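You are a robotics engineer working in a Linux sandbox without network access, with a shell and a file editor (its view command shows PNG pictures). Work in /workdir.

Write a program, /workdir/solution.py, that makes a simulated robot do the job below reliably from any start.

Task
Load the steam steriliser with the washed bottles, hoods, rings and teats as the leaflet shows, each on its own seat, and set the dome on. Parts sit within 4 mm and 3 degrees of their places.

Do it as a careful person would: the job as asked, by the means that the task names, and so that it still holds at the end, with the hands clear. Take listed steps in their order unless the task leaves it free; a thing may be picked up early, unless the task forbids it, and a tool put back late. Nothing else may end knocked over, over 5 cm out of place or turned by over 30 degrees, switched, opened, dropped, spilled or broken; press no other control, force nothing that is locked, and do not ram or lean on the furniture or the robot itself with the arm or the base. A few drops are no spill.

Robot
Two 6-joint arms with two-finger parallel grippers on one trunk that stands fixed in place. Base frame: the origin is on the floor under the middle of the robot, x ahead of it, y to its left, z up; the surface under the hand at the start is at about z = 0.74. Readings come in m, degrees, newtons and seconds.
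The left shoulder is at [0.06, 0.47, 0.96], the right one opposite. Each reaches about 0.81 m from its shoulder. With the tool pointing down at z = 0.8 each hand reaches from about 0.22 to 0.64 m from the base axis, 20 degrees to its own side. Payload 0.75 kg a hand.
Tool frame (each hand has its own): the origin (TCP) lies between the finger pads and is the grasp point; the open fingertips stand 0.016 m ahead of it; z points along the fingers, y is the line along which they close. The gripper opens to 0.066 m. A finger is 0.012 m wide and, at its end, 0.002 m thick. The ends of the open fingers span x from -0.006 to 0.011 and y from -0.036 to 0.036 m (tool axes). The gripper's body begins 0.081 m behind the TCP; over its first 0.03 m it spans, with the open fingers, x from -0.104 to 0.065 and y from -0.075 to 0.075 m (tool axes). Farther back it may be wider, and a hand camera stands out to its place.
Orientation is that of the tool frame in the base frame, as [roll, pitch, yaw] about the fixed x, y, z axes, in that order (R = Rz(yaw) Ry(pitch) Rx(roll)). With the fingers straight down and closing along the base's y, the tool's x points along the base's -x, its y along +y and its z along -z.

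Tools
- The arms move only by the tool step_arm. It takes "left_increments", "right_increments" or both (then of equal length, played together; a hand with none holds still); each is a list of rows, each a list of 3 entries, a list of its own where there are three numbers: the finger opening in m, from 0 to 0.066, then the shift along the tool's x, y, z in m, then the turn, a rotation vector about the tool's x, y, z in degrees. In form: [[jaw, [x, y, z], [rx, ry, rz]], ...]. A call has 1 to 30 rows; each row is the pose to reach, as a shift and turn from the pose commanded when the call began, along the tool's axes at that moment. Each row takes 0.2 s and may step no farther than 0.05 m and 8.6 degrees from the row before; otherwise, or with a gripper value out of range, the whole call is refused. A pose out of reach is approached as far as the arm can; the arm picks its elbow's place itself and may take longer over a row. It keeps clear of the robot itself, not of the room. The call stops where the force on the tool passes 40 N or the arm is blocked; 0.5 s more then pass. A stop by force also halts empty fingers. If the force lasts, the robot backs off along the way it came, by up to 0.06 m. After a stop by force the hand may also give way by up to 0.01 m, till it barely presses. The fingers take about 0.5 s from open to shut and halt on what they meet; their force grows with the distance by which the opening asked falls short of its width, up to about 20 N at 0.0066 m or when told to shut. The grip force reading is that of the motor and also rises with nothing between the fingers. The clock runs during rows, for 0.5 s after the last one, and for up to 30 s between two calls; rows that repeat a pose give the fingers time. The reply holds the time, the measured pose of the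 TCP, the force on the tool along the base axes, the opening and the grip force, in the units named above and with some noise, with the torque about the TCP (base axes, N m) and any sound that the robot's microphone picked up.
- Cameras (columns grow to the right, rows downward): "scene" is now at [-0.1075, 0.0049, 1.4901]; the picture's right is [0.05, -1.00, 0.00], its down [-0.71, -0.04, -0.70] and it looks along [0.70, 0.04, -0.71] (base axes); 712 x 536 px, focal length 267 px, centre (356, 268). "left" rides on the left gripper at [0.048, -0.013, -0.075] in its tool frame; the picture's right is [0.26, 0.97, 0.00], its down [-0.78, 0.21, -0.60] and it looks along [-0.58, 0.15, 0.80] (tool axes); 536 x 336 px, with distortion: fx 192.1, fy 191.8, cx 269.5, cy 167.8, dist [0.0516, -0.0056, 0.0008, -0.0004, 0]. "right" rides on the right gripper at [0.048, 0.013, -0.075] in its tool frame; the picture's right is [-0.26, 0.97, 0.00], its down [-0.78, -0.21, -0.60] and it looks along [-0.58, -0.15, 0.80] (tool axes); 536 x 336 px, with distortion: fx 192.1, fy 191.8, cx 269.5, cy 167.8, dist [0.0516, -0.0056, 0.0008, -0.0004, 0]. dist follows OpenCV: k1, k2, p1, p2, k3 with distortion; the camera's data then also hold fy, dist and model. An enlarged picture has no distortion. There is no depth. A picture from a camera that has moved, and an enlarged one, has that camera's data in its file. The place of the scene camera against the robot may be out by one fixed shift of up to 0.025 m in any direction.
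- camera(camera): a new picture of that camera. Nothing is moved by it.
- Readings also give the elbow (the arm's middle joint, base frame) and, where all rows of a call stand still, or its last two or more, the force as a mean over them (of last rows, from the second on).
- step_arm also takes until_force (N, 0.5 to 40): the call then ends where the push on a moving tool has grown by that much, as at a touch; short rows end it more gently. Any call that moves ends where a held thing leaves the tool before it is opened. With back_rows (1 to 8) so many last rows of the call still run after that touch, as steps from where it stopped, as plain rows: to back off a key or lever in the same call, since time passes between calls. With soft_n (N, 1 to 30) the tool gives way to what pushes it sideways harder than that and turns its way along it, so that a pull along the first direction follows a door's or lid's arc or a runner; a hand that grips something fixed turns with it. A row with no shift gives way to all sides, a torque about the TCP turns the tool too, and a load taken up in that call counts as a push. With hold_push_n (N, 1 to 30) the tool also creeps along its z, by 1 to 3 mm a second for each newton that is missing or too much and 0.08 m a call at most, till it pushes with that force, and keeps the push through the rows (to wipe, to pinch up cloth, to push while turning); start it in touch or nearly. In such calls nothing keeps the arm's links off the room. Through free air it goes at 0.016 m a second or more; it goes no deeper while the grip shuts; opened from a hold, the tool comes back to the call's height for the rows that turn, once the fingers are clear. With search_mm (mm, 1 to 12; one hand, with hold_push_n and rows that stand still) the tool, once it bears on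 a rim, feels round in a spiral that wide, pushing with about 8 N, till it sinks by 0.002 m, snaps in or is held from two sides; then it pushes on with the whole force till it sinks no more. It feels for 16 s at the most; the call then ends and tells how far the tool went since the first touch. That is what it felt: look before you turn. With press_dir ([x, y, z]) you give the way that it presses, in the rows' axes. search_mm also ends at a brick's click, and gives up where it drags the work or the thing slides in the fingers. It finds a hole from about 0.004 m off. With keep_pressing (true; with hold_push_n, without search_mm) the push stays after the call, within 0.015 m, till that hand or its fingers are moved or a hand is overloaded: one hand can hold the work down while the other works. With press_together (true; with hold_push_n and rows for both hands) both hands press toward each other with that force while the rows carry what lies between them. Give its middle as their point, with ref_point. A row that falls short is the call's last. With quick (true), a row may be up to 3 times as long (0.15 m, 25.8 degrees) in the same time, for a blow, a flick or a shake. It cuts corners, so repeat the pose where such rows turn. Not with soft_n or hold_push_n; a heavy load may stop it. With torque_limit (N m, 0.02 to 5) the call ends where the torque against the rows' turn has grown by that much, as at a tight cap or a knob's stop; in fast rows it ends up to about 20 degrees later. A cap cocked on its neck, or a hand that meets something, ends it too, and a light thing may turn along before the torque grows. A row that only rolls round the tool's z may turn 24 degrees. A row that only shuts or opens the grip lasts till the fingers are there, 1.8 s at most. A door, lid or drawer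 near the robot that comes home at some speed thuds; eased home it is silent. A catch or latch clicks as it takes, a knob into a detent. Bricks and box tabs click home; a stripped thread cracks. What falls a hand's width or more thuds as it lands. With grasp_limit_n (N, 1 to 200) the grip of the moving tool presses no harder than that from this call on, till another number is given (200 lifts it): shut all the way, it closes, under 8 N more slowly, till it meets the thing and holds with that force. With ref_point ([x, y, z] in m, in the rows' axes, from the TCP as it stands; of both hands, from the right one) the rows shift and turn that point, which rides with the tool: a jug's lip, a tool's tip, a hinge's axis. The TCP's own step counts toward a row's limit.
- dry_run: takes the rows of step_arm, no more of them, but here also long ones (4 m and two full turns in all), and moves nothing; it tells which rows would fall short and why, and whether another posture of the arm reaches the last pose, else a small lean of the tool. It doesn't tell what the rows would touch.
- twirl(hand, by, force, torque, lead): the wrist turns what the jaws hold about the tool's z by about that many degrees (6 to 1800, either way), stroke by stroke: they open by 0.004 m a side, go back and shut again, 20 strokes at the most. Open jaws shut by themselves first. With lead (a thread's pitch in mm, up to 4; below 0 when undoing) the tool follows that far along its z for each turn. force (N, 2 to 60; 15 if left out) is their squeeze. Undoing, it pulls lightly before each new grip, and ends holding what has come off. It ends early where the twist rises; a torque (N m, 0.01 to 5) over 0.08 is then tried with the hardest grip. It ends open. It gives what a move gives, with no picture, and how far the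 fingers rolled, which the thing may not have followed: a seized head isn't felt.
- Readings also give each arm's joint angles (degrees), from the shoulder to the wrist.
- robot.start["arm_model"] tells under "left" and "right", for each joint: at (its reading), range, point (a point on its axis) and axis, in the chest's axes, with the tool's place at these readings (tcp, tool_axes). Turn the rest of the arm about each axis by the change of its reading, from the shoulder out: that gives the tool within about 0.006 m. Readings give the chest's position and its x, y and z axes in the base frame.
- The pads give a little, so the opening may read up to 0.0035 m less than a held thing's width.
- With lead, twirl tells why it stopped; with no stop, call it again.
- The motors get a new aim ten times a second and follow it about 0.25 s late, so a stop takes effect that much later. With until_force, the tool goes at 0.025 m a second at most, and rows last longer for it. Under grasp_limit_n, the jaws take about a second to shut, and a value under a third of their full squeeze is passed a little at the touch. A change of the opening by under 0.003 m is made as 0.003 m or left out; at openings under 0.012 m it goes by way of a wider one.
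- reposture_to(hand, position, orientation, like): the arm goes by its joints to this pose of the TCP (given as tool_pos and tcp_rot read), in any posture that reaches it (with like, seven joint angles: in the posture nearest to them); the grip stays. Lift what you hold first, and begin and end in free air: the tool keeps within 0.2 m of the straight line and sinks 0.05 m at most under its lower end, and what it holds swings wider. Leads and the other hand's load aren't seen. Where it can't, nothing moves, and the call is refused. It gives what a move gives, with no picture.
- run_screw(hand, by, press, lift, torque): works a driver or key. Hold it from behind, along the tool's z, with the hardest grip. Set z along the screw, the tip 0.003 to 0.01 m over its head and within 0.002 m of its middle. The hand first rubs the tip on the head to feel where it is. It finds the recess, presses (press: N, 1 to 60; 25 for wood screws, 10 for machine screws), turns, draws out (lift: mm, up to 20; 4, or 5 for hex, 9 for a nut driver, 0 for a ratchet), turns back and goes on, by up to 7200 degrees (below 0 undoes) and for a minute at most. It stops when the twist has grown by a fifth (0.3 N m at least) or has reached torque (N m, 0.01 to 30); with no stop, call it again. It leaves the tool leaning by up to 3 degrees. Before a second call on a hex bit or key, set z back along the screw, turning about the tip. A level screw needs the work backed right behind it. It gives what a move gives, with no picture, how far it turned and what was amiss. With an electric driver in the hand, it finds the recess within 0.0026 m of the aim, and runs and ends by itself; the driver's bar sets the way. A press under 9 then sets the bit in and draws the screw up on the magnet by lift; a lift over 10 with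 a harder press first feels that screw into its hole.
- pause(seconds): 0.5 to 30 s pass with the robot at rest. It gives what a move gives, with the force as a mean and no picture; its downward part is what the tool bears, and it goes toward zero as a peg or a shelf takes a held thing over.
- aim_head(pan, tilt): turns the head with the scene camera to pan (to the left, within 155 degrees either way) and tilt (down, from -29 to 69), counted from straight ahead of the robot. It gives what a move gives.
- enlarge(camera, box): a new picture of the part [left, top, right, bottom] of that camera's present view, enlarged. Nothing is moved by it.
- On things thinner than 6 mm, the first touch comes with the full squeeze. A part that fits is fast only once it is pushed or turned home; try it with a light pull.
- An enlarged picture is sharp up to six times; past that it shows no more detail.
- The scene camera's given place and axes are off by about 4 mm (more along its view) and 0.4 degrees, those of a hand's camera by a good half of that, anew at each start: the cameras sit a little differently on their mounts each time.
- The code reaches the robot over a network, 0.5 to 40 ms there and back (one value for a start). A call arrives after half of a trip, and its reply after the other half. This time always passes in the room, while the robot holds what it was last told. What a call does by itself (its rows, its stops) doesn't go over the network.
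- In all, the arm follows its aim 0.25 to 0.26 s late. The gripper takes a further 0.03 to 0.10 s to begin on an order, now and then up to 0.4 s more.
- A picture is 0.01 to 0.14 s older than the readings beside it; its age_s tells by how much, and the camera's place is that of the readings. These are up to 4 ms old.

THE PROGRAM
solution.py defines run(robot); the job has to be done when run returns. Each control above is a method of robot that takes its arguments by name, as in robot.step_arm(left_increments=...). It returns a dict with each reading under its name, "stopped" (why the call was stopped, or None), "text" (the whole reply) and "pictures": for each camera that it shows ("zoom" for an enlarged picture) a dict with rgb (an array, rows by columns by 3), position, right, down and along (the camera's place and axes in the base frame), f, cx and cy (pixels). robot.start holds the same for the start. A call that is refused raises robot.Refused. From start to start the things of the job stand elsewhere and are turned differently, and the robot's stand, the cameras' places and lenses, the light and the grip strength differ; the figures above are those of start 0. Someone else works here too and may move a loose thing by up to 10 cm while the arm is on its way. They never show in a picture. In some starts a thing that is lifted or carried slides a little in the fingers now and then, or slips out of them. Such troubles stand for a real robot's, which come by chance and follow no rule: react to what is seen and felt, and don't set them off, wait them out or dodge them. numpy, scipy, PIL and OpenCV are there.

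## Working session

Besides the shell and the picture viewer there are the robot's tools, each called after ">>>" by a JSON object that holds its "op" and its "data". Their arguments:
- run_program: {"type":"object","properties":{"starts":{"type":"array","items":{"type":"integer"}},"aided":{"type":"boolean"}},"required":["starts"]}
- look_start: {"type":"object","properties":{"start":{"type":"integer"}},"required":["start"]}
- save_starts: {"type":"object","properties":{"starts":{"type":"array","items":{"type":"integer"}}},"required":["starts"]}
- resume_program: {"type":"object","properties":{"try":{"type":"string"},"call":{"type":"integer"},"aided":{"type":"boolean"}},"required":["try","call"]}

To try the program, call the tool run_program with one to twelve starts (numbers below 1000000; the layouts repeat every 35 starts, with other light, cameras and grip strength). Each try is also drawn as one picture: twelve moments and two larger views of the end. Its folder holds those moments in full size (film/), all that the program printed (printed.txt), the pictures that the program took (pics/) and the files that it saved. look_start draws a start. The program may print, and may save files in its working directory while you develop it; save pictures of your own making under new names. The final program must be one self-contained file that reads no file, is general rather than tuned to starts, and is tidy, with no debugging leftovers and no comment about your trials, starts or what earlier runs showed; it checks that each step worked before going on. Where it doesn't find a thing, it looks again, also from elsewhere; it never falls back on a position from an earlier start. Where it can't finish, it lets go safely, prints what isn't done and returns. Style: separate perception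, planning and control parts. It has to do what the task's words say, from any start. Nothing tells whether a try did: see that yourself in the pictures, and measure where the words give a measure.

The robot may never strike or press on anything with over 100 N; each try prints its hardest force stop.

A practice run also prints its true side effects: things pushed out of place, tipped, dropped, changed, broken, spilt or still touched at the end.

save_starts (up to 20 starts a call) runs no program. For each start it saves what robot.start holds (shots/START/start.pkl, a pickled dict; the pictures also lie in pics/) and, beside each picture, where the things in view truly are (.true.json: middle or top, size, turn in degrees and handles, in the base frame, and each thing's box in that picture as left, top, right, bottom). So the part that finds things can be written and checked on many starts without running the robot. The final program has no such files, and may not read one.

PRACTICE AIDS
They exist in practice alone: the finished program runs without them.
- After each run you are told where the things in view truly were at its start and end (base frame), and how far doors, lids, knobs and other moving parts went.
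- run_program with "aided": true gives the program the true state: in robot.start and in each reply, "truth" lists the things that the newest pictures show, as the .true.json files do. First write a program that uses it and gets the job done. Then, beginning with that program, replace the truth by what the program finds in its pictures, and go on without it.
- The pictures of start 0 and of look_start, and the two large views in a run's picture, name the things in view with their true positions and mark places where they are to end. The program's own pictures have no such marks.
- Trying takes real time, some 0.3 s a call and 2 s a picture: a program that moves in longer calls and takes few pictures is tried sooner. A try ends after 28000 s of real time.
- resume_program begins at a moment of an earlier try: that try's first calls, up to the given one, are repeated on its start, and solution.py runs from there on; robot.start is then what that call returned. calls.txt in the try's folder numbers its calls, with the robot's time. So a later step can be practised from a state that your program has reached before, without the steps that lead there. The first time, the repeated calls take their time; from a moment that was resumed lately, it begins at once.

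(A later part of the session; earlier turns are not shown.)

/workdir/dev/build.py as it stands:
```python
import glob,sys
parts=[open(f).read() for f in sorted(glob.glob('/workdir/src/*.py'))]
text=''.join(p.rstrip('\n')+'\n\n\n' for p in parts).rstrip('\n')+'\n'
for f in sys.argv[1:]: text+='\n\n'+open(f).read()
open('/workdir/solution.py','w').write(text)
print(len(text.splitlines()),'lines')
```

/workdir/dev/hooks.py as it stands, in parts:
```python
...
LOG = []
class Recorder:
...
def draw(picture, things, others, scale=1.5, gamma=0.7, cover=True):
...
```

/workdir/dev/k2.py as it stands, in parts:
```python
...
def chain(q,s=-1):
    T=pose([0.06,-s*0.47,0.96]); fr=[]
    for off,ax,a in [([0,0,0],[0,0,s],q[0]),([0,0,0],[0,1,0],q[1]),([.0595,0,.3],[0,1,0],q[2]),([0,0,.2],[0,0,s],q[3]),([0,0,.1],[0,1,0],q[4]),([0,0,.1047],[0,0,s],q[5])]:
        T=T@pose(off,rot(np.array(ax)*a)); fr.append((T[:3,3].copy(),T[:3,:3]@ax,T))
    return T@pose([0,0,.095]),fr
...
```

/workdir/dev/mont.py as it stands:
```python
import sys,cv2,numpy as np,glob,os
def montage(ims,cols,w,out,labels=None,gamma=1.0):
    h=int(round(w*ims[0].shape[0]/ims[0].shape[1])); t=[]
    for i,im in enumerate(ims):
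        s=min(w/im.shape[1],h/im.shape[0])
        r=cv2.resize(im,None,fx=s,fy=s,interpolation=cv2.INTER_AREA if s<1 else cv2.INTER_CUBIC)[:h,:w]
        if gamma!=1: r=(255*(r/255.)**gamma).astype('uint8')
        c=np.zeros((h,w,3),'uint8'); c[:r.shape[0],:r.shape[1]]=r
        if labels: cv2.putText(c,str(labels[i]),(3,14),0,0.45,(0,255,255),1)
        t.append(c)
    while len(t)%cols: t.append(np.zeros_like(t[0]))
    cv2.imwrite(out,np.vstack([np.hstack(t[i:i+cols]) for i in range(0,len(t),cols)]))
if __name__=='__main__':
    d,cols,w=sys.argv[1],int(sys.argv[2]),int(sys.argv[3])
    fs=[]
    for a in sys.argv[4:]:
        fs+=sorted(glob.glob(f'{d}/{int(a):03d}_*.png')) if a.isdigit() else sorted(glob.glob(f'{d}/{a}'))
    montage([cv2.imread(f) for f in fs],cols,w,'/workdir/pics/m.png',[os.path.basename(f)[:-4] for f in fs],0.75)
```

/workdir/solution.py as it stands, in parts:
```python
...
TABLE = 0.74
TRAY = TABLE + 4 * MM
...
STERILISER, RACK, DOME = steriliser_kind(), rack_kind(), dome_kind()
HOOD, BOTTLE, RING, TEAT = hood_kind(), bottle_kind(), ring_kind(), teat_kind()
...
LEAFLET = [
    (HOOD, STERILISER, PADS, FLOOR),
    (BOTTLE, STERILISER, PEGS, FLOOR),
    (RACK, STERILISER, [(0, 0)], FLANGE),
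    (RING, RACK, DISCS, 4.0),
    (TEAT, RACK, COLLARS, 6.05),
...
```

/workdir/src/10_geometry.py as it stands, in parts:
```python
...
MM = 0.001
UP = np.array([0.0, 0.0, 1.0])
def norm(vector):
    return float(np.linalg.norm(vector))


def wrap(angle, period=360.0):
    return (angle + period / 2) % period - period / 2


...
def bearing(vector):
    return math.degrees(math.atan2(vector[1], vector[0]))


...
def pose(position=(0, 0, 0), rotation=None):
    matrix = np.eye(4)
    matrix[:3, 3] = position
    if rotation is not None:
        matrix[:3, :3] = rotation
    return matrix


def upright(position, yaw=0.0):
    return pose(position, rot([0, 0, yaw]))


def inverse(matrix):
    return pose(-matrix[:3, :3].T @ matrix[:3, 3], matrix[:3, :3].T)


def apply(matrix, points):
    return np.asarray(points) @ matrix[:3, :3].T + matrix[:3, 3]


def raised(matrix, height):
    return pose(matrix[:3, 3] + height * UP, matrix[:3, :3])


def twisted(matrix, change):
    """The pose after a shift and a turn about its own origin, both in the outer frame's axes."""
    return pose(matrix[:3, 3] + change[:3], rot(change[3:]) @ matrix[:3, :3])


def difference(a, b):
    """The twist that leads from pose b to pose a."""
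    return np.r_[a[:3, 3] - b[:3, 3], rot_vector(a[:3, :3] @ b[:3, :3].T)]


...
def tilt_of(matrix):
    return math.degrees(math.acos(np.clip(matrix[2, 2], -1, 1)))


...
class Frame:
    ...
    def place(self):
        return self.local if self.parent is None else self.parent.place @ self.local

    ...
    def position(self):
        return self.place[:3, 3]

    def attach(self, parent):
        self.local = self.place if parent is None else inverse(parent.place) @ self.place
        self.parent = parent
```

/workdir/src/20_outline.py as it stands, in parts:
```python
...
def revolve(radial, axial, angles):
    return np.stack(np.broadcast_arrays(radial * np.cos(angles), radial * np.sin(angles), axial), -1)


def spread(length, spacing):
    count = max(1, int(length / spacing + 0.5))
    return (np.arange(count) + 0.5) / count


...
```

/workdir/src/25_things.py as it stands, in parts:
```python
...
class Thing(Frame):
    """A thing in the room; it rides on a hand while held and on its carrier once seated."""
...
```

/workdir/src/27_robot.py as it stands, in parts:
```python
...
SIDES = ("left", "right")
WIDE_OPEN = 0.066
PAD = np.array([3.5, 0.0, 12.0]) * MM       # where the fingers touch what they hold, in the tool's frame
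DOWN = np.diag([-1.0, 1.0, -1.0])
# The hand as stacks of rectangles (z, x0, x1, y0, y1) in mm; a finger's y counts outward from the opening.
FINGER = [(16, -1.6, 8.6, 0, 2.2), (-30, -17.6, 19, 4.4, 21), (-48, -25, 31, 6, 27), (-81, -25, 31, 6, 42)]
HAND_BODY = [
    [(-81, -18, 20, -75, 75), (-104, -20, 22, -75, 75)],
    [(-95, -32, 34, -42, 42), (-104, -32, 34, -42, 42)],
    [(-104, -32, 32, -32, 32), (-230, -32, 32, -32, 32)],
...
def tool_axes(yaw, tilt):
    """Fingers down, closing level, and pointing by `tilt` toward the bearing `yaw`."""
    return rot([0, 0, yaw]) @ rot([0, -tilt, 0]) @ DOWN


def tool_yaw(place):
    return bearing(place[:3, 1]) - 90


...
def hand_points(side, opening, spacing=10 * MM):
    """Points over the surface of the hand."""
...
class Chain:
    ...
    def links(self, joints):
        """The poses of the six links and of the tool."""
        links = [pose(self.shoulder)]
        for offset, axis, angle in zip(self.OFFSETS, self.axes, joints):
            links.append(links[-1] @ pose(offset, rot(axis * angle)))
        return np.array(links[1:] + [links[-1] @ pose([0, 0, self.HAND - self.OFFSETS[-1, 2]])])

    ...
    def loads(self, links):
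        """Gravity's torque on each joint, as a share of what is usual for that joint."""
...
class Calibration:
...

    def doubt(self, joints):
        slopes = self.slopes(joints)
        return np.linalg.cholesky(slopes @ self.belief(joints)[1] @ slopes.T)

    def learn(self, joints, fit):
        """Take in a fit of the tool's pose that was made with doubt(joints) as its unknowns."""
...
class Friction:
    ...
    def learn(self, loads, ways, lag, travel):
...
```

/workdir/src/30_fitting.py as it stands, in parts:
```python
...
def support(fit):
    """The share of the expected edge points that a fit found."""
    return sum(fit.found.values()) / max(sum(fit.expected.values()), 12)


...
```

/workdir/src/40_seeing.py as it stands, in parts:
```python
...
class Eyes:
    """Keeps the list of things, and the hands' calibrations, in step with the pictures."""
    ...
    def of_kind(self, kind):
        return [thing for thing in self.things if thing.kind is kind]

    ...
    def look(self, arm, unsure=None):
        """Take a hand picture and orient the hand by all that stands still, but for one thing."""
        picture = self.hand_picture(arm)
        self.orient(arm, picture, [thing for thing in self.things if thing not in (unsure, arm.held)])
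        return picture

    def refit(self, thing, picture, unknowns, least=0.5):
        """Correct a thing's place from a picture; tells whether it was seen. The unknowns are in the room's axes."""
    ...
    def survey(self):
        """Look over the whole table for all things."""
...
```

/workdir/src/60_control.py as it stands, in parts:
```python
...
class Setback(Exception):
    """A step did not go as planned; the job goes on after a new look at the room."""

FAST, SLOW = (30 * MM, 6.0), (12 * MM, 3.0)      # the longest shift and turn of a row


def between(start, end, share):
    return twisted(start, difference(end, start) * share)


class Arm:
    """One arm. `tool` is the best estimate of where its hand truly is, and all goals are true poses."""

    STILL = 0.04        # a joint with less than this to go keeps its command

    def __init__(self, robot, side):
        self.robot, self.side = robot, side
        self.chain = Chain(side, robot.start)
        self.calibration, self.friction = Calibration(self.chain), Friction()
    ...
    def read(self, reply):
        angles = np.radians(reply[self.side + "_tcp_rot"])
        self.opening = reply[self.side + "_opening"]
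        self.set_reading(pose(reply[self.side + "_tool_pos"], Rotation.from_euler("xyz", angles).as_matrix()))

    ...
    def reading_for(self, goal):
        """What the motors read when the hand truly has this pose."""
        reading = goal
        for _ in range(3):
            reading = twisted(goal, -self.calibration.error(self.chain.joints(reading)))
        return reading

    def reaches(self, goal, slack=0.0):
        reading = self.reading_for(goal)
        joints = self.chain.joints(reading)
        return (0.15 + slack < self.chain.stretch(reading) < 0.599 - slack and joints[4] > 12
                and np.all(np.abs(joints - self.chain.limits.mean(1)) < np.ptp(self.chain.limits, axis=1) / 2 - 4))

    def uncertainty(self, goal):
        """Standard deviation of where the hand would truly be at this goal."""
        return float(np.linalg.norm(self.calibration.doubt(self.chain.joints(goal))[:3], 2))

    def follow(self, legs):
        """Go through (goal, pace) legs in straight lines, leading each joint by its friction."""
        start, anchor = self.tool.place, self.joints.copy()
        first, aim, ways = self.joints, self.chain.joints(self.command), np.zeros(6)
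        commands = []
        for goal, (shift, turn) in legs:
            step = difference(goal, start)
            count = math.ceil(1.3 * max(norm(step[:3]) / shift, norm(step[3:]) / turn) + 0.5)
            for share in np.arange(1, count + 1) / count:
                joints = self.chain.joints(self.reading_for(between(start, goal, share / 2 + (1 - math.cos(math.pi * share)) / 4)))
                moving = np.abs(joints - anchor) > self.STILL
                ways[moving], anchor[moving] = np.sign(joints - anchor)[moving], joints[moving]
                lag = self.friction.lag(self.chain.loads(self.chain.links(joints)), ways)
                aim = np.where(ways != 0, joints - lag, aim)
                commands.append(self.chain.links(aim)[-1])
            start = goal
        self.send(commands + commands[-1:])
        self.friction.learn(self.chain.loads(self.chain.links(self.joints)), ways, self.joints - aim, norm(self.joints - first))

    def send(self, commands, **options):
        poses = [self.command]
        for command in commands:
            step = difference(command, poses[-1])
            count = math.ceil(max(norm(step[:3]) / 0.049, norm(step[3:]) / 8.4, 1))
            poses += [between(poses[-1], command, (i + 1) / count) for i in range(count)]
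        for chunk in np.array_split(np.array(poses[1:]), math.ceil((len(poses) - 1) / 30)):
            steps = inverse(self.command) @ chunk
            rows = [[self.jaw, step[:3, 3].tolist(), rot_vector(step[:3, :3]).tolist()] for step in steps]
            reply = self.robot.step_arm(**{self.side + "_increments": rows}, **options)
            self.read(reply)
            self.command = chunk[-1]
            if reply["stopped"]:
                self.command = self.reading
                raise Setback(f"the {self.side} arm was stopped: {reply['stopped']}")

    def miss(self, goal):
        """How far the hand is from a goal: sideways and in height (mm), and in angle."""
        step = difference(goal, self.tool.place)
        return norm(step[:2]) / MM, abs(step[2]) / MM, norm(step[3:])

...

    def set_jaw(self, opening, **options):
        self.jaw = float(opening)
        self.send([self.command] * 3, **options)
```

View /workdir/pics/m.png

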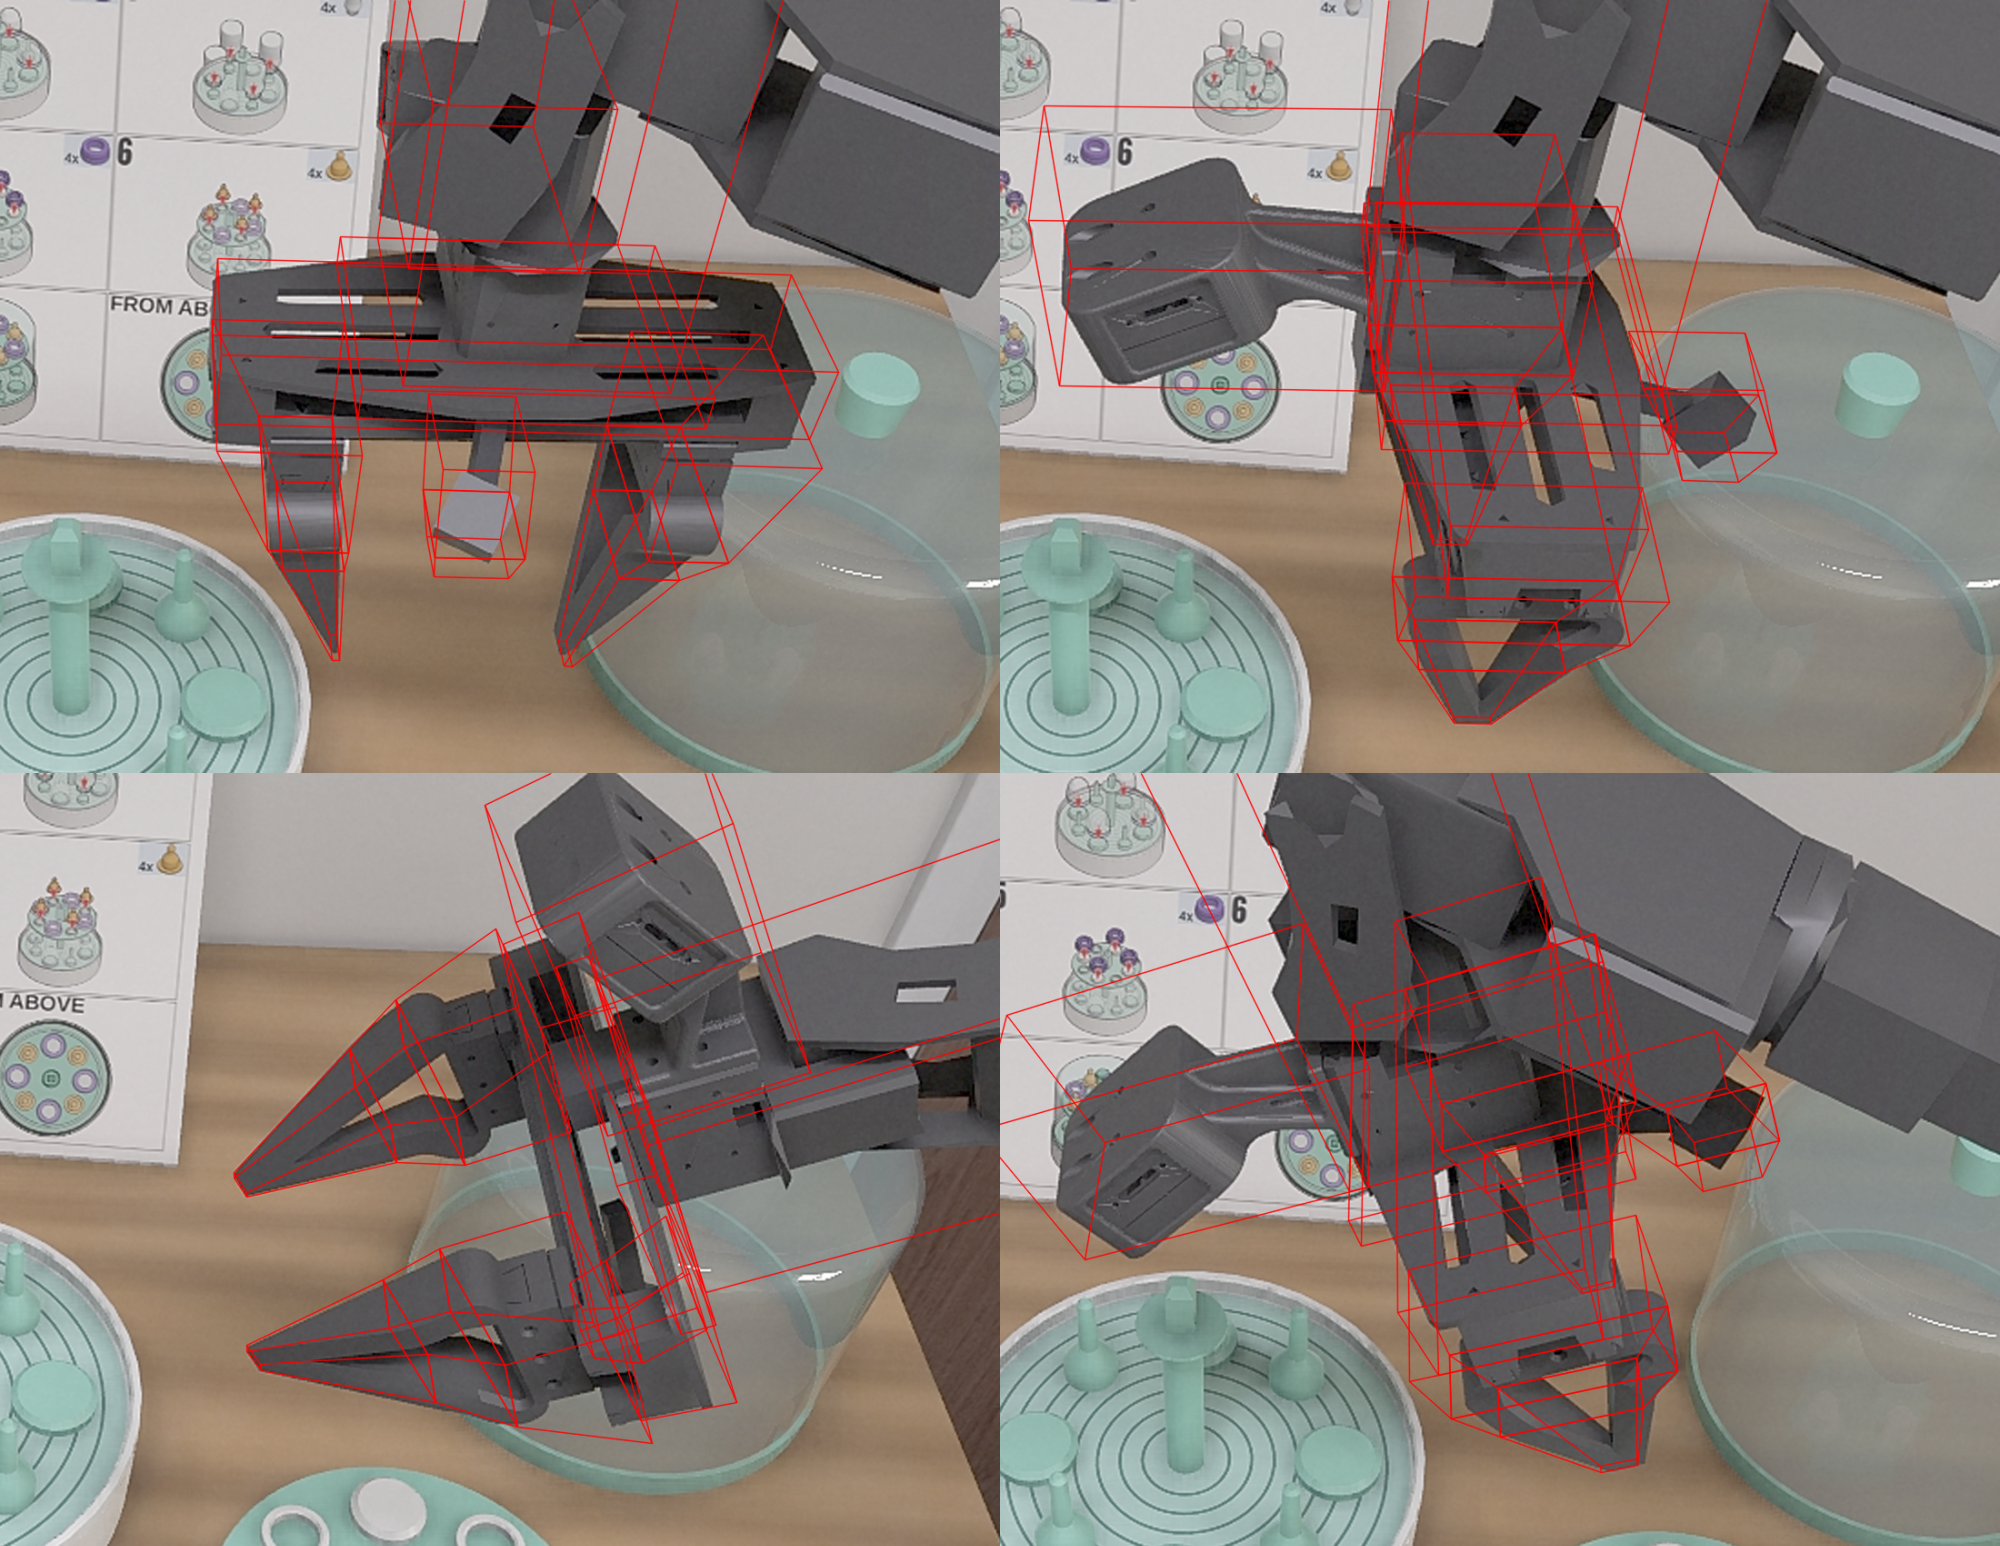

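```bash
cd /workdir && python3 - <<'EOF'
s=open('src/27_robot.py').read()
s=s.replace("(-48, -25, 31, 6, 27), (-81, -25, 31, 6, 42)]","(-50, -25, 31, 6, 29), (-81, -20, 24, 6, 29)]")
s=s.replace("[(-95, -32, 34, -42, 42), (-104, -32, 34, -42, 42)]","[(-81, -18, 20, -42, 42), (-104, -34, 36, -42, 42)]")
open('src/27_robot.py','w').write(s)

s=open('src/10_geometry.py').read()
s=s.replace('''def doubt(''','''def between(start, end, share):
    return twisted(start, difference(end, start) * share)


def miss(place, goal):
    """How far a pose is from a goal: sideways and in height (mm), in tilt and in yaw."""
    step = difference(goal, place)
    return np.array([norm(step[:2]) / MM, abs(step[2]) / MM, norm(step[3:5]), abs(step[5])])


def doubt(''')
open('src/10_geometry.py','w').write(s)

s=open('src/60_control.py').read()
s=s.replace('''FAST, SLOW = (30 * MM, 6.0), (12 * MM, 3.0)      # the longest shift and turn of a row


def between(start, end, share):
    return twisted(start, difference(end, start) * share)
''','''FAST, SLOW = (22 * MM, 6.0), (10 * MM, 3.0)      # the longest shift and turn of a row
''')
a=s.index('    def follow('); b=s.index('    def send(')
s=s[:a]+'''    def follow(self, path, pace=SLOW):
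        """Go through the poses in straight lines, leading each joint by its friction."""
        path = [self.tool.place, *path]
        steps = [difference(end, start) for start, end in zip(path, path[1:])]
        rows = np.cumsum([0] + [max(norm(step[:3]) / pace[0], norm(step[3:]) / pace[1], 1e-6) for step in steps])
        first, anchor, aim, ways = self.joints, self.joints.copy(), self.chain.joints(self.command), np.zeros(6)
        commands = []
        for progress in np.interp(eased(rows[-1]), rows, np.arange(len(path))):
            leg = min(int(progress), len(steps) - 1)
            joints = self.chain.joints(self.reading_for(twisted(path[leg], steps[leg] * (progress - leg))))
            moving = np.abs(joints - anchor) > self.STILL
            ways[moving], anchor[moving] = np.sign(joints - anchor)[moving], joints[moving]
            lag = self.friction.lag(self.chain.loads(self.chain.links(joints)), ways)
            aim = np.where(ways != 0, joints - lag, aim)
            commands.append(self.chain.links(aim)[-1])
        self.send(commands + commands[-1:])
        self.friction.learn(self.chain.loads(self.chain.links(self.joints)), ways, self.joints - aim, norm(self.joints - first))

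'''+s[b:]
s=s.replace('''class Arm:''','''def eased(length):
    """How far along a way of so many full rows each row ends, with a gentle start and finish."""
    count = math.ceil(length + min(2 * length, 3))
    speeds = np.minimum(np.minimum(np.arange(1, count + 1), np.arange(count, 0, -1)), 4)
    return length * np.cumsum(speeds) / speeds.sum()


class Arm:''')
a=s.index('    def miss('); b=s.index('    def set_jaw(')
s=s[:a]+'''    def bring(self, frame, goal, tolerances, tries=4):
        """Move a frame that rides on the hand to a goal, and correct until the motors read it there."""
        for _ in range(tries):
            self.follow([goal @ inverse(frame.place) @ self.tool.place])
            if np.all(miss(frame.place, goal) < tolerances):
                break

'''+s[b:]
open('src/60_control.py','w').write(s)
EOF
cat > src/50_planning.py <<'EOF'
# =====================================================================================
# Planning: what goes where, in which grip, by which way
# =====================================================================================

# start and goal are poses of the thing, each turned so that the tool is at `pose @ grip`.
Move = namedtuple("Move", "cost arm thing grip start goal")
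TILTS = (0, 10, 20, 30, 37, 44, 50, 56)
FINGER_PLAY = 6 * MM
TRAVEL_MARGIN = 9 * MM
# What must be kept clear of, as pillars (x, y, radius, top): the table, and the robot's own stand.
SURROUNDINGS = [(0, 0, 9, TRAY), (-8.815, 0, 9, 0.835), (0.06, 0.47, 0.1, 0.99), (0.06, -0.47, 0.1, 0.99)]


def grip_of(kind, tilt):
    """The tool's pose in the frame of the thing that it holds."""
    axes = tool_axes(0, tilt)
    return pose(kind.handling.height * MM * UP - axes @ PAD, axes)


def open_width(kind):
    return min(WIDE_OPEN, kind.handling.width * MM + 2 * FINGER_PLAY)


def pillars_of(thing):
    x, y, z0, z1, radius = thing.kind.bulk.T
    foot, head = apply(thing.place, np.c_[x, y, z0]), apply(thing.place, np.c_[x, y, z1])
    top = np.maximum(foot[:, 2], head[:, 2]) + radius * norm(thing.place[:2, 2])
    return np.c_[(foot + head)[:, :2] / 2, radius + np.linalg.norm((head - foot)[:, :2], axis=1) / 2, top]


def bulk_points(kind):
    """Points over the undersides of a thing's cylinders."""
    return np.concatenate([revolve(share * radius, z0, 2 * np.pi * spread(2 * np.pi * share * radius, 10 * MM)) + [x, y, 0]
                           for x, y, z0, _, radius in kind.bulk for share in np.linspace(0, 1, 2 + int(radius / 0.012))])


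def offsets(points, pillars, within):
    """For the pillars and points that come within a distance: which points, how far beside, and how far above."""
    low, high = points.min(0), points.max(0)
    outside = np.linalg.norm(pillars[:, :2] - np.clip(pillars[:, :2], low[:2], high[:2]), axis=1) - pillars[:, 2]
    x, y, radius, top = pillars[(outside < within) & (low[2] - pillars[:, 3] < within)].T[:, :, None]
    near = points[:, 2] < top.max(initial=0) + within
    return near, np.hypot(points[near, 0] - x, points[near, 1] - y) - radius, points[near, 2] - top


def clearances(points, padding, pillars, within=30 * MM):
    """The least distance of the padded points from each pillar that is near."""
    near, beside, above = offsets(points, pillars, within)
    gaps = np.where(np.minimum(beside, above) > 0, np.hypot(beside, above), np.maximum(beside, above))
    return np.r_[(gaps - padding[near]).min(1, initial=within), within]


def lift_needed(points, pillars, margin):
    """How far the points must rise to clear the pillars by a margin."""
    _, beside, above = offsets(points, pillars, margin)
    return (margin - above[beside < margin]).max(initial=0.0)


class Planner:
    """Chooses moves and routes for the room as the list of things has it."""

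    def __init__(self, things, arms):
        self.things, self.arms = things, arms

    def first(self, kind):
        return next((thing for thing in self.things if thing.kind is kind), None)

    def pillars(self, without=None):
        leaflet = [[thing.position[0] + 0.21 + 1, thing.position[1], 1, 1.02] for thing in self.things if thing.kind is STERILISER]
        return np.vstack([SURROUNDINGS, *leaflet, *(pillars_of(thing) for thing in self.things if thing is not without)])

    def seats(self, kind):
        """The poses in which things of this kind are to end, the farthest from the left arm first."""
        carrier, spots, height = next((self.first(row[1]), *row[2:]) for row in LEAFLET if row[0] is kind)
        seats = [carrier.place @ pose(np.array([*spot, height]) * MM) for spot in spots] if carrier else []
        return sorted(seats, key=lambda seat: -norm(seat[:3, 3] - self.arms[0].chain.shoulder))

    def stances(self, arm, kind, place, tilt, pillars):
        """The best few ways (cost, turned pose of the thing) to hold a thing that stands at a place."""
        grip, hand = grip_of(kind, tilt), hand_points(arm.side, open_width(kind))
        padding = np.interp(hand[:, 2], [-80 * MM, 10 * MM], [4 * MM, 0])
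        ahead = bearing(place[:3, 3] - arm.chain.shoulder)
        options = []
        for yaw in bearing(place[:3, 0]) + np.arange(0, 360, kind.period or 10):
            aside, turned = abs(wrap(yaw - ahead)), upright(place[:3, 3], yaw)
            ends = [raised(turned @ grip, lift * MM) for lift in (0, kind.handling.lift + 10)]
            stretch = max(arm.chain.stretch(end) for end in ends)
            if aside < 130 and stretch < 0.62:
                gaps = clearances(apply(ends[0], hand), padding, pillars)
                if gaps.min() > 0:
                    cost = (4 * np.exp(-gaps / (4 * MM)).sum() + 0.3 * (aside / 90) ** 2 + 0.2 * ((tilt - 15) / 30) ** 2
                            + math.exp((stretch - 0.595) / 0.015))
                    options.append((cost, turned, ends))
        reachable = (option[:2] for option in sorted(options, key=lambda option: option[0])
                     if all(arm.reaches(end, 6 * MM) for end in option[2]))
        return list(itertools.islice(reachable, 3))

    def moves(self, arm, starts, goal):
        """The ways for an arm to bring one of several like things, {thing: its pose}, to the goal."""
        kind = next(iter(starts)).kind
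        for tilt in TILTS:
            gives = self.stances(arm, kind, goal, tilt, self.pillars(next(iter(starts)) if len(starts) == 1 else None))
            for thing in starts if gives else []:
                takes = self.stances(arm, kind, starts[thing], tilt, self.pillars(thing))
                for (take_cost, start), (give_cost, end) in itertools.product(takes, gives):
                    turn = abs(wrap(bearing(end[:3, 0]) - bearing(start[:3, 0]))) / 90
                    yield Move(take_cost + give_cost + turn * (1.0 if kind.period else 0.1),
                               arm, thing, grip_of(kind, tilt), start, end)

    def direct_move(self, arms, starts, goal):
        """The best move for which there is a whole route, or None."""
        moves = sorted((move for arm in arms for move in self.moves(arm, starts, goal)), key=lambda move: move.cost)
        return next((move for move in moves[:60]
                     if self.route(move.arm, move.start @ move.grip, move.goal @ move.grip, TRAVEL_MARGIN + 6 * MM,
                                   move.thing, move.grip)[1]), None)

    def free_spots(self, thing):
        """Poses on the bare table to the right of the steriliser at which a thing has room."""
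        base, radius = self.first(STERILISER).position, thing.kind.bulk[:, 4].max()
        others = self.pillars(thing)[1:]
        spots = [base + [x, y, 0] for x in np.arange(-0.115, 0.12, 0.015) for y in np.arange(-0.38, -0.1, 0.015)]
        return [upright(spot, bearing(thing.place[:3, 0])) for spot in spots
                if np.min(np.linalg.norm(others[:, :2] - spot[:2], axis=1) - others[:, 2]) > radius + 15 * MM]

    def next_move(self, things, goal):
        """The move that seats one of the things, or else one that hands it on to the other arm by way of the table."""
        move = self.direct_move(self.arms, {thing: thing.place for thing in things}, goal)
        if move:
            return move
        for thing, (giver, taker) in itertools.product(things, itertools.permutations(self.arms)):
            for spot in sorted(self.free_spots(thing), key=lambda spot: norm(spot[:3, 3] - taker.chain.shoulder))[:12:3]:
                move = self.direct_move([giver], {thing: thing.place}, spot)
                if move and self.direct_move([taker], {thing: spot}, goal):
                    return move
        return None

    def route(self, arm, start, end, margin, load=None, grip=None):
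        """Poses of the tool that lead up from the start and across to the lowest clear pose over the end.

        The list is cut where the arm's reach ends; the second result tells whether it is whole.
        """
        body = hand_points(arm.side, arm.jaw if load is None else open_width(load.kind))
        if load is not None:
            body = np.r_[body, apply(inverse(grip), bulk_points(load.kind))]
        pillars = self.pillars(load)
        middle = between(start, end, 0.5)
        aside = [wrap(tool_yaw(place) - bearing(place[:3, 3] - arm.chain.shoulder)) for place in (start, middle, end)]
        if abs(wrap(aside[1] - (aside[0] + aside[2]) / 2)) > 90:
            middle = twisted(middle, np.r_[0, 0, 0, 0, 0, 180])
        count = 1 + int(norm(difference(end, start) / [0.03, 0.03, 1, 16, 16, 16]))
        across = [between(one, other, share) for one, other in ((start, middle), (middle, end))
                  for share in np.arange(count) / count] + [end]
        least = np.array([place[2, 3] + lift_needed(apply(place, body), pillars, margin) for place in across])
        least = np.max([least, np.r_[least[1:], 0], np.r_[0, least[:-1]]], 0)
        heights = np.minimum(np.maximum.accumulate(least), np.maximum.accumulate(least[::-1])[::-1])
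        path = [raised(place, height - place[2, 3]) for place, height in zip(across, heights)]
        path = path[:1] + list(itertools.takewhile(arm.reaches, path[1:]))
        return path, len(path) == len(across)
EOF
cat > dev/p1.py <<'EOF'
exec(open('dev/common.py').read())
class R: pass
def world(n):
    start=pickle.load(open(f'shots/{n}/start.pkl','rb')); R.start=start
    tr=json.load(open(f'shots/{n}/pics/000_scene.true.json'))['things']
    S=[u for u in tr if 'steriliser' in u['name']][0]['centre']
    things=[Thing(STERILISER,upright([*S[:2],TABLE])),Thing(RACK,upright([S[0]-.08,S[1]-.235,TABLE])),Thing(DOME,upright([S[0]+.11,S[1]-.375,TABLE]))]
    for k,dx in ((TEAT,-.107),(RING,-.039),(HOOD,.035),(BOTTLE,.117)):
        for i in range(4): things.append(Thing(k,upright([S[0]+dx,S[1]+.194+.074*i,TRAY])))
    arms=[Arm(R,s) for s in SIDES]
    return things,arms,S
for n in map(int,sys.argv[1:]):
    things,arms,S=world(n); P=Planner(things,arms); print('start',n,S[:2])
    for kind,*_ in LEAFLET:
        loose=[t for t in things if t.kind is kind]
        for i,seat in enumerate(P.seats(kind)):
          while True:
            t0=time.time(); m=P.next_move(loose,seat)
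            if m is None:
                print('  ',kind.name,'NONE',time.time()-t0); loose.pop().local=seat; break
            hand=hand_points(m.arm.side,open_width(kind))
            cl=[clearances(apply(p@m.grip,hand),np.zeros(len(hand)),P.pillars(m.thing)).min()*1000 for p in (m.start,m.goal)]
            if i<2: print('  ',kind.name,m.arm.side,'cost %.2f tilt %.0f'%(m.cost,180-tilt_of(m.grip)),'yaws %.0f %.0f'%(bearing(m.start[:3,0]),bearing(m.goal[:3,0])),'clear',np.round(cl,1),'stretch %.3f %.3f'%tuple(m.arm.chain.stretch(p@m.grip) for p in (m.start,m.goal)),'t %.1f'%(time.time()-t0), m.goal[:2,3])
            m.thing.local=m.goal
            if miss(m.goal,seat)[0]<1: loose.remove(m.thing); break
EOF
python3 dev/p1.py 0 5 8 16 1 3
```

```text
start 0 [0.476, 0.05]
   hood left cost 5.38 tilt 50 yaws 0 0 clear [9.5 7.3] stretch 0.373 0.554 t 0.6 [ 0.476  -0.0214]
   hood left cost 3.45 tilt 50 yaws -30 -90 clear [14.4  7.3] stretch 0.326 0.553 t 0.3 [0.5474 0.05  ]
   bottle left cost 1.21 tilt 30 yaws -40 -30 clear [20.2 14.4] stretch 0.461 0.573 t 0.3 [ 0.5265 -0.0005]
   bottle left cost 0.36 tilt 30 yaws -40 -10 clear [20.2 21.5] stretch 0.457 0.534 t 0.4 [ 0.4255 -0.0005]
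   rack right cost 1.54 tilt 50 yaws 90 90 clear [15.5  9.1] stretch 0.362 0.561 t 0.1 [0.476 0.05 ]
   ring left cost 5.90 tilt 44 yaws 10 -0 clear [3.6 3.6] stretch 0.348 0.564 t 0.5 [ 0.476 -0.013]
   ring left cost 5.79 tilt 44 yaws -100 -100 clear [3.6 3.6] stretch 0.428 0.585 t 0.3 [0.539 0.05 ]
   teat left cost 6.44 tilt 30 yaws -10 -20 clear [10.   2.3] stretch 0.295 0.583 t 0.3 [0.522 0.004]
   teat left cost 1.76 tilt 20 yaws -30 -50 clear [10.5  7.2] stretch 0.251 0.550 t 0.5 [0.43  0.004]
   dome right cost 1.06 tilt 56 yaws 40 50 clear [30.  24.9] stretch 0.402 0.511 t 0.1 [0.476 0.05 ]
start 5 [0.476, 0.1]
   hood left cost 3.43 tilt 50 yaws -30 -90 clear [14.4  7.3] stretch 0.342 0.531 t 0.4 [0.5474 0.1   ]
   hood left cost 5.29 tilt 50 yaws 0 0 clear [9.5 7.3] stretch 0.345 0.511 t 0.5 [0.476  0.0286]
   bottle left cost 0.66 tilt 30 yaws -40 -30 clear [20.2 14.4] stretch 0.470 0.538 t 0.3 [0.5265 0.0495]
   bottle left cost 0.35 tilt 20 yaws -50 -80 clear [24.6 18.2] stretch 0.493 0.532 t 0.4 [0.5265 0.1505]
   rack right cost 2.34 tilt 56 yaws 90 90 clear [13.8  9.1] stretch 0.379 0.582 t 0.1 [0.476 0.1  ]
   ring left cost 5.27 tilt 37 yaws -110 -100 clear [3.7 3.7] stretch 0.425 0.572 t 0.5 [0.539 0.1  ]
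   ring left cost 4.91 tilt 30 yaws 10 10 clear [4. 4.] stretch 0.302 0.567 t 0.5 [0.476 0.037]
   teat left cost 4.33 tilt 20 yaws -10 -10 clear [10.5  3.9] stretch 0.292 0.587 t 0.6 [0.522 0.054]
   teat left cost 1.52 tilt 10 yaws -20 -40 clear [11.2  8. ] stretch 0.292 0.558 t 0.5 [0.522 0.146]
   dome right cost 0.17 tilt 30 yaws 30 40 clear [30. 30.] stretch 0.480 0.390 t 0.4 [ 0.361 -0.115]
   dome left cost 0.69 tilt 50 yaws -60 -50 clear [30.  24.8] stretch 0.507 0.427 t 0.1 [0.476 0.1  ]
start 8 [0.426, 0.15]
   hood left cost 3.36 tilt 10 yaws -40 -160 clear [17.2  5.8] stretch 0.394 0.566 t 0.7 [0.4974 0.15  ]
   hood left cost 3.12 tilt 20 yaws -40 70 clear [16.5  6. ] stretch 0.354 0.574 t 0.7 [0.426  0.0786]
   bottle left cost 0.29 tilt 10 yaws -60 -30 clear [23.  24.2] stretch 0.481 0.540 t 0.6 [0.4765 0.0995]
   bottle left cost 0.36 tilt 10 yaws -60 -90 clear [23.  20.7] stretch 0.472 0.495 t 0.4 [0.4765 0.2005]
   rack left cost 0.69 tilt 30 yaws -90 -90 clear [22.   9.1] stretch 0.535 0.453 t 0.1 [0.426 0.15 ]
   ring left cost 3.65 tilt 0 yaws -50 -50 clear [6. 6.] stretch 0.334 0.563 t 0.7 [0.489 0.15 ]
   ring left cost 3.53 tilt 0 yaws -30 -40 clear [6. 6.] stretch 0.354 0.558 t 0.6 [0.426 0.087]
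   teat left cost 1.95 tilt 10 yaws 30 40 clear [11.2  8. ] stretch 0.244 0.573 t 0.7 [0.472 0.104]
   teat left cost 1.38 tilt 0 yaws -30 -50 clear [12.   8.6] stretch 0.292 0.527 t 0.5 [0.472 0.196]
   dome right cost 0.14 tilt 30 yaws 40 50 clear [30. 30.] stretch 0.457 0.400 t 0.5 [ 0.311 -0.065]
   dome left cost 0.31 tilt 37 yaws -60 -50 clear [30.  25.1] stretch 0.483 0.408 t 0.2 [0.426 0.15 ]
start 16 [0.426, 0.05]
   hood left cost 5.35 tilt 50 yaws 0 0 clear [9.5 7.3] stretch 0.335 0.533 t 0.7 [ 0.426  -0.0214]
   hood left cost 3.38 tilt 50 yaws -30 -90 clear [14.4  7.3] stretch 0.279 0.509 t 0.3 [0.4974 0.05  ]
   bottle left cost 0.67 tilt 30 yaws -40 -30 clear [20.2 14.4] stretch 0.412 0.541 t 0.4 [ 0.4765 -0.0005]
   bottle left cost 0.33 tilt 30 yaws -40 -10 clear [20.2 21.5] stretch 0.407 0.511 t 0.6 [ 0.3755 -0.0005]
   rack right cost 0.99 tilt 37 yaws 90 90 clear [21.7  9.1] stretch 0.328 0.557 t 0.1 [0.426 0.05 ]
   ring left cost 5.23 tilt 37 yaws 10 10 clear [3.7 3.7] stretch 0.323 0.574 t 0.6 [ 0.426 -0.013]
   ring left cost 4.95 tilt 30 yaws -110 -110 clear [4. 4.] stretch 0.367 0.582 t 0.4 [0.489 0.05 ]
   teat left cost 4.35 tilt 20 yaws -70 -80 clear [10.5  3.9] stretch 0.285 0.586 t 0.6 [0.472 0.004]
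   teat left cost 1.52 tilt 10 yaws -40 -50 clear [11.2  8. ] stretch 0.268 0.558 t 0.6 [0.38  0.004]
   dome right cost 0.80 tilt 50 yaws 40 50 clear [30.  24.8] stretch 0.368 0.500 t 0.2 [0.426 0.05 ]
start 1 [0.426, 0.1]
   hood left cost 3.66 tilt 20 yaws -40 30 clear [16.5  4.8] stretch 0.360 0.569 t 0.7 [0.426  0.0286]
   hood left cost 3.65 tilt 20 yaws -40 -120 clear [16.5  4.8] stretch 0.349 0.568 t 0.5 [0.4974 0.1   ]
   bottle left cost 0.39 tilt 20 yaws -40 -30 clear [17.7 17.9] stretch 0.444 0.538 t 0.4 [0.4765 0.0495]
   bottle left cost 0.31 tilt 20 yaws -50 0 clear [24.6 23.8] stretch 0.444 0.501 t 0.5 [0.3755 0.0495]
   rack left cost 0.88 tilt 37 yaws -90 -90 clear [21.7  9.1] stretch 0.559 0.463 t 0.1 [0.426 0.1  ]
   ring left cost 4.41 tilt 20 yaws -20 20 clear [4.5 4.5] stretch 0.271 0.568 t 0.7 [0.426 0.037]
   ring left cost 4.46 tilt 20 yaws -30 -110 clear [4.5 4.5] stretch 0.267 0.567 t 0.5 [0.489 0.1  ]
   teat left cost 3.18 tilt 30 yaws 0 30 clear [10.   6.7] stretch 0.187 0.586 t 0.7 [0.472 0.054]
   teat left cost 1.40 tilt 10 yaws -40 -50 clear [11.2  8. ] stretch 0.280 0.520 t 0.6 [0.38  0.054]
   dome right cost 1.31 tilt 56 yaws 40 60 clear [30.  24.9] stretch 0.361 0.522 t 0.1 [0.426 0.1  ]
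start 3 [0.376, 0.1]
   hood left cost 3.34 tilt 10 yaws -40 70 clear [17.2  5.8] stretch 0.333 0.567 t 0.8 [0.376  0.0286]
   hood left cost 3.10 tilt 20 yaws -40 -160 clear [16.5  6. ] stretch 0.299 0.573 t 0.6 [0.4474 0.1   ]
   bottle left cost 0.28 tilt 10 yaws -60 -50 clear [23.  20.2] stretch 0.447 0.539 t 0.6 [0.4265 0.0495]
   bottle left cost 0.35 tilt 20 yaws -40 -10 clear [17.7 18.2] stretch 0.395 0.468 t 0.5 [0.3255 0.0495]
   rack left cost 0.70 tilt 30 yaws -90 -90 clear [22.   9.1] stretch 0.555 0.442 t 0.1 [0.376 0.1  ]
   ring left cost 3.64 tilt 0 yaws -50 -40 clear [6. 6.] stretch 0.298 0.564 t 0.8 [0.376 0.037]
   ring left cost 3.54 tilt 0 yaws -30 -50 clear [6. 6.] stretch 0.332 0.558 t 0.6 [0.439 0.1  ]
   teat left cost 2.09 tilt 0 yaws 20 40 clear [12.   8.6] stretch 0.218 0.578 t 0.8 [0.422 0.054]
   teat left cost 1.36 tilt 0 yaws -40 -40 clear [12.   8.6] stretch 0.236 0.528 t 0.7 [0.33  0.054]
   dome right cost 0.95 tilt 56 yaws 10 60 clear [30.  24.9] stretch 0.313 0.497 t 0.2 [0.376 0.1  ]
```

```bash
cd /workdir && cat > src/70_job.py <<'EOF'
# =====================================================================================
# The job
# =====================================================================================

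PARKED = {"left": pose([0.25, 0.55, 1.1], DOWN), "right": pose([0.25, -0.5, 1.1], DOWN)}
SEATED = np.array([3.0, 2.0, 3.0, 999])     # the most that a seated thing may miss its seat by


class Job:
    def __init__(self, robot):
        self.arms = [Arm(robot, side) for side in SIDES]
        self.eyes = Eyes(robot, self.arms)
        self.planner = Planner(self.eyes.things, self.arms)

    def travel(self, arm, goal):
        """Go by a clear way to a pose over the goal; tells whether the reach allowed that."""
        margin = TRAVEL_MARGIN + 2 * max(arm.uncertainty(arm.tool.place), arm.uncertainty(goal))
        path, whole = self.planner.route(arm, arm.tool.place, goal, margin, arm.held, arm.held and inverse(arm.held.local))
        arm.follow(path, FAST)
        return whole

    def park(self, arm):
        if miss(arm.tool.place, PARKED[arm.side])[0] > 50:
            self.travel(arm, PARKED[arm.side])

    def approach(self, arm, goal, unsure=None):
        """Come to hover over the goal, with looks on the way until the hand's place is sure."""
        for _ in range(6):
            arrived = self.travel(arm, goal)
            picture = self.eyes.look(arm, unsure)
            if arrived and arm.uncertainty(goal) < 3 * MM:
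                return picture
        raise Setback(f"the {arm.side} hand could not get its bearings")

    def pick(self, move):
        arm, thing, handling = move.arm, move.thing, move.thing.kind.handling
        thing.local = move.start
        arm.jaw = open_width(thing.kind)
        picture = self.approach(arm, thing.place @ move.grip, thing)
        if not self.eyes.refit(thing, picture, doubt(3, 0, 0, 2 if thing.kind.period else 0), 0.4):
            raise Setback(f"the {thing.kind.name} is not where it was")
        above = max(arm.tool.position[2] - (thing.place @ move.grip)[2, 3], 0)
        arm.bring(arm.tool, raised(thing.place @ move.grip, above), [2, 5, 2, 2])
        arm.bring(arm.tool, thing.place @ move.grip, [1.5, 1.5, 1.5, 2])
        self.eyes.refit(thing, self.eyes.look(arm, thing), doubt(1.5, 0, 0, 1 if thing.kind.period else 0), 0.4)
        if np.any(miss(arm.tool.place, thing.place @ move.grip) > [1, 1.5, 1.5, 2]):
            arm.bring(arm.tool, thing.place @ move.grip, [1, 1.5, 1.5, 2])
        arm.set_jaw(0, grasp_limit_n=handling.squeeze)
        if abs(arm.opening / MM - handling.width) > 9:
            raise Setback(f"the fingers missed the {thing.kind.name}")
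        thing.attach(arm.tool)
        arm.held = thing
        arm.follow([raised(arm.tool.place, (handling.lift + 5) * MM)])
        self.check_grip(arm, self.eyes.look(arm))

    def check_grip(self, arm, picture):
        if not self.eyes.refit(arm.held, picture, doubt(1.5, 1.5, 2, 1 if arm.held.kind.period else 0), 0.4):
            raise Setback(f"the {arm.held.kind.name} is not seen in the hand")

    def put(self, move):
        arm, thing = move.arm, move.thing
        self.check_grip(arm, self.approach(arm, move.goal @ inverse(thing.local)))
        above = thing.position[2] - move.goal[2, 3]
        arm.bring(thing, raised(move.goal, above), [2, 5, 2, 2])
        for height, sideways in thing.kind.handling.stages:
            goal, tolerances = raised(move.goal, height * MM), np.array([sideways, 1.5, 1.2, 2])
            for _ in range(4):
                arm.bring(thing, goal, tolerances * 0.7)
                self.check_grip(arm, self.eyes.look(arm))
                if np.all(miss(thing.place, goal) < tolerances):
                    break
        thing.attach(None)
        arm.held = None
        arm.set_jaw(open_width(thing.kind))
        thing.local = move.goal
        self.eyes.refit(thing, self.eyes.look(arm, thing), doubt(1.5, 1.5, 2), 0.4)
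        thing.local = move.goal
        self.travel(arm, arm.tool.place)
        self.eyes.refit(thing, self.eyes.look(arm, thing), doubt(1.5, 1.5, 2), 0.4)
        thing.local = move.goal

    def run(self):
        for arm in self.arms:
            self.park(arm)
        self.eyes.survey()
        for kind, *_ in LEAFLET:
            loose = self.eyes.of_kind(kind)
            for seat in self.planner.seats(kind):
                while True:
                    move = self.planner.next_move(loose, seat)
                    for arm in self.arms:
                        if arm is not move.arm:
                            self.park(arm)
                    self.pick(move)
                    self.put(move)
                    if miss(move.goal, seat)[0] < 1:
                        break
                loose.remove(move.thing)
        for arm in self.arms:
            self.park(arm)


def run(robot):
    Job(robot).run()
EOF
cat > dev/trace.py <<'EOF'
# ---- development tracing (not part of the final program)
import traceback
STATE = {'robot': None, 'count': 0, 'limit': 99, 'pics': True}
def tag(): return '[%d %.0fs]' % (STATE['robot'].n, STATE['robot'].clock)
def fm(v, k=1): return '(' + ' '.join('%.*f' % (k, x) for x in v) + ')'
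def tw(d): return fm(np.r_[d[:3] * 1000, d[3:]])
_locate = locate
LAST = {}
def locate(frame, unknowns, picture, shown, others):
    LAST['fit'] = _locate(frame, unknowns, picture, shown, others); LAST['U'] = unknowns
    return LAST['fit']
def snapshot(eyes):
    return dict(things=[(t.kind.name, t.place.copy(), None if t.parent is None else [a.side for a in eyes.arms if a.tool is t.parent]) for t in eyes.things],
                arms={a.side: (a.tool.place.copy(), a.camera.local.copy(), a.reading.copy(), a.opening) for a in eyes.arms}, scene=eyes.scene_camera.place.copy())
def patch(cls, name):
    def deco(f):
        old = getattr(cls, name); setattr(cls, name, lambda *a, **k: f(old, *a, **k))
    return deco
@patch(Eyes, 'orient')
def _(old, self, arm, picture, landmarks):
    before = arm.tool.place; ok = old(self, arm, picture, landmarks); f = LAST['fit']
    print(tag(), '  orient', arm.side[0], ok, 'sup %.2f n %d chi %.1f' % (support(f), sum(f.found.values()), norm(f.change)), tw(difference(f.local, before)), 'sd', tw(np.sqrt(np.diag(LAST['U'] @ f.covariance @ LAST['U'].T))))
    LOG.append(('state', STATE['robot'].n, 'orient', snapshot(self)))
    LAST['pic'] = picture
    return ok
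@patch(Eyes, 'refit')
def _(old, self, thing, picture, unknowns, *a, **k):
    before = thing.place; ok = old(self, thing, picture, unknowns, *a, **k); f = LAST['fit']
    after = f.local if thing.parent is None else thing.parent.place @ f.local
    print(tag(), '  refit', thing.kind.name, 'held' if thing.parent else '', ok, 'sup %.2f n %d chi %.1f' % (support(f), sum(f.found.values()), norm(f.change)), tw(difference(after, before)), 'sd', fm(np.sqrt(np.diag(f.covariance)) * np.linalg.norm(unknowns * np.c_[[1e3, 1e3, 1e3, 1, 1, 1]], axis=0)))
    LOG.append(('state', STATE['robot'].n, 'refit', snapshot(self)))
    if STATE['pics']: cv2.imwrite('v%03d.jpg' % STATE['robot'].n, draw(picture, self.things, self.things, 1.5 if picture.size[0] < 600 else 1))
    return ok
@patch(Arm, 'bring')
def _(old, self, frame, goal, *a, **k):
    n = STATE['robot'].n; r = old(self, frame, goal, *a, **k)
    print(tag(), '  bring', STATE['robot'].n - n, 'calls, z %.1f' % (goal[2, 3] * 1000 - 740), 'left', tw(difference(goal, frame.place)), 'F', STATE['robot'].last[self.side + '_wrist_force'], 'jaw %.1f' % (self.opening * 1000))
    return r
@patch(Arm, 'set_jaw')
def _(old, self, opening, **k):
    r = old(self, opening, **k); l = STATE['robot'].last
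    print(tag(), '  jaw', opening, k, '->', self.opening, l[self.side + '_finger_force'])
    return r
@patch(Job, 'travel')
def _(old, self, arm, goal, *a, **k):
    u = arm.uncertainty(goal); r = old(self, arm, goal, *a, **k)
    print(tag(), '  travel', arm.side[0], r, 'sigma %.1f' % (u * 1000), 'left', tw(difference(goal, arm.tool.place)))
    return r
class Enough(BaseException): pass
@patch(Job, 'pick')
def _(old, self, move):
    if STATE['count'] >= STATE['limit']:
        for arm in self.arms: self.park(arm)
        raise Enough()
    STATE['count'] += 1; STATE['job'] = self
    print(tag(), 'PICK', move.thing.kind.name, move.arm.side, 'tilt %.0f yaws %.0f %.0f' % (180 - tilt_of(move.grip), bearing(move.start[:3, 0]), bearing(move.goal[:3, 0])), fm(move.start[:3, 3], 3), '->', fm(move.goal[:3, 3], 3))
    return old(self, move)
@patch(Job, 'put')
def _(old, self, move):
    print(tag(), 'PUT', move.thing.kind.name, 'grip error', tw(difference(move.thing.local, inverse(move.grip))))
    return old(self, move)
_run = run
def run(robot):
    robot = STATE['robot'] = Recorder(robot); t = time.time()
    try: _run(robot)
    except Enough: pass
    except BaseException: print(traceback.format_exc())
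    finally:
        pickle.dump((LOG, robot.start), open('log.pkl', 'wb'))
        for e in LOG:
            if e[0] == 'call' and (e[4].get('stopped') or 'sound' in e[4].get('text', '')): print('NOTE', e[1], e[4].get('stopped'), [l for l in e[4]['text'].splitlines() if 'sound' in l])
        print('END', tag(), 'real %.0f' % (time.time() - t))
EOF
echo "STATE['limit']=2" > dev/x2.py
python3 dev/build.py dev/hooks.py dev/trace.py dev/x2.py
```

```text
1421 lines
```

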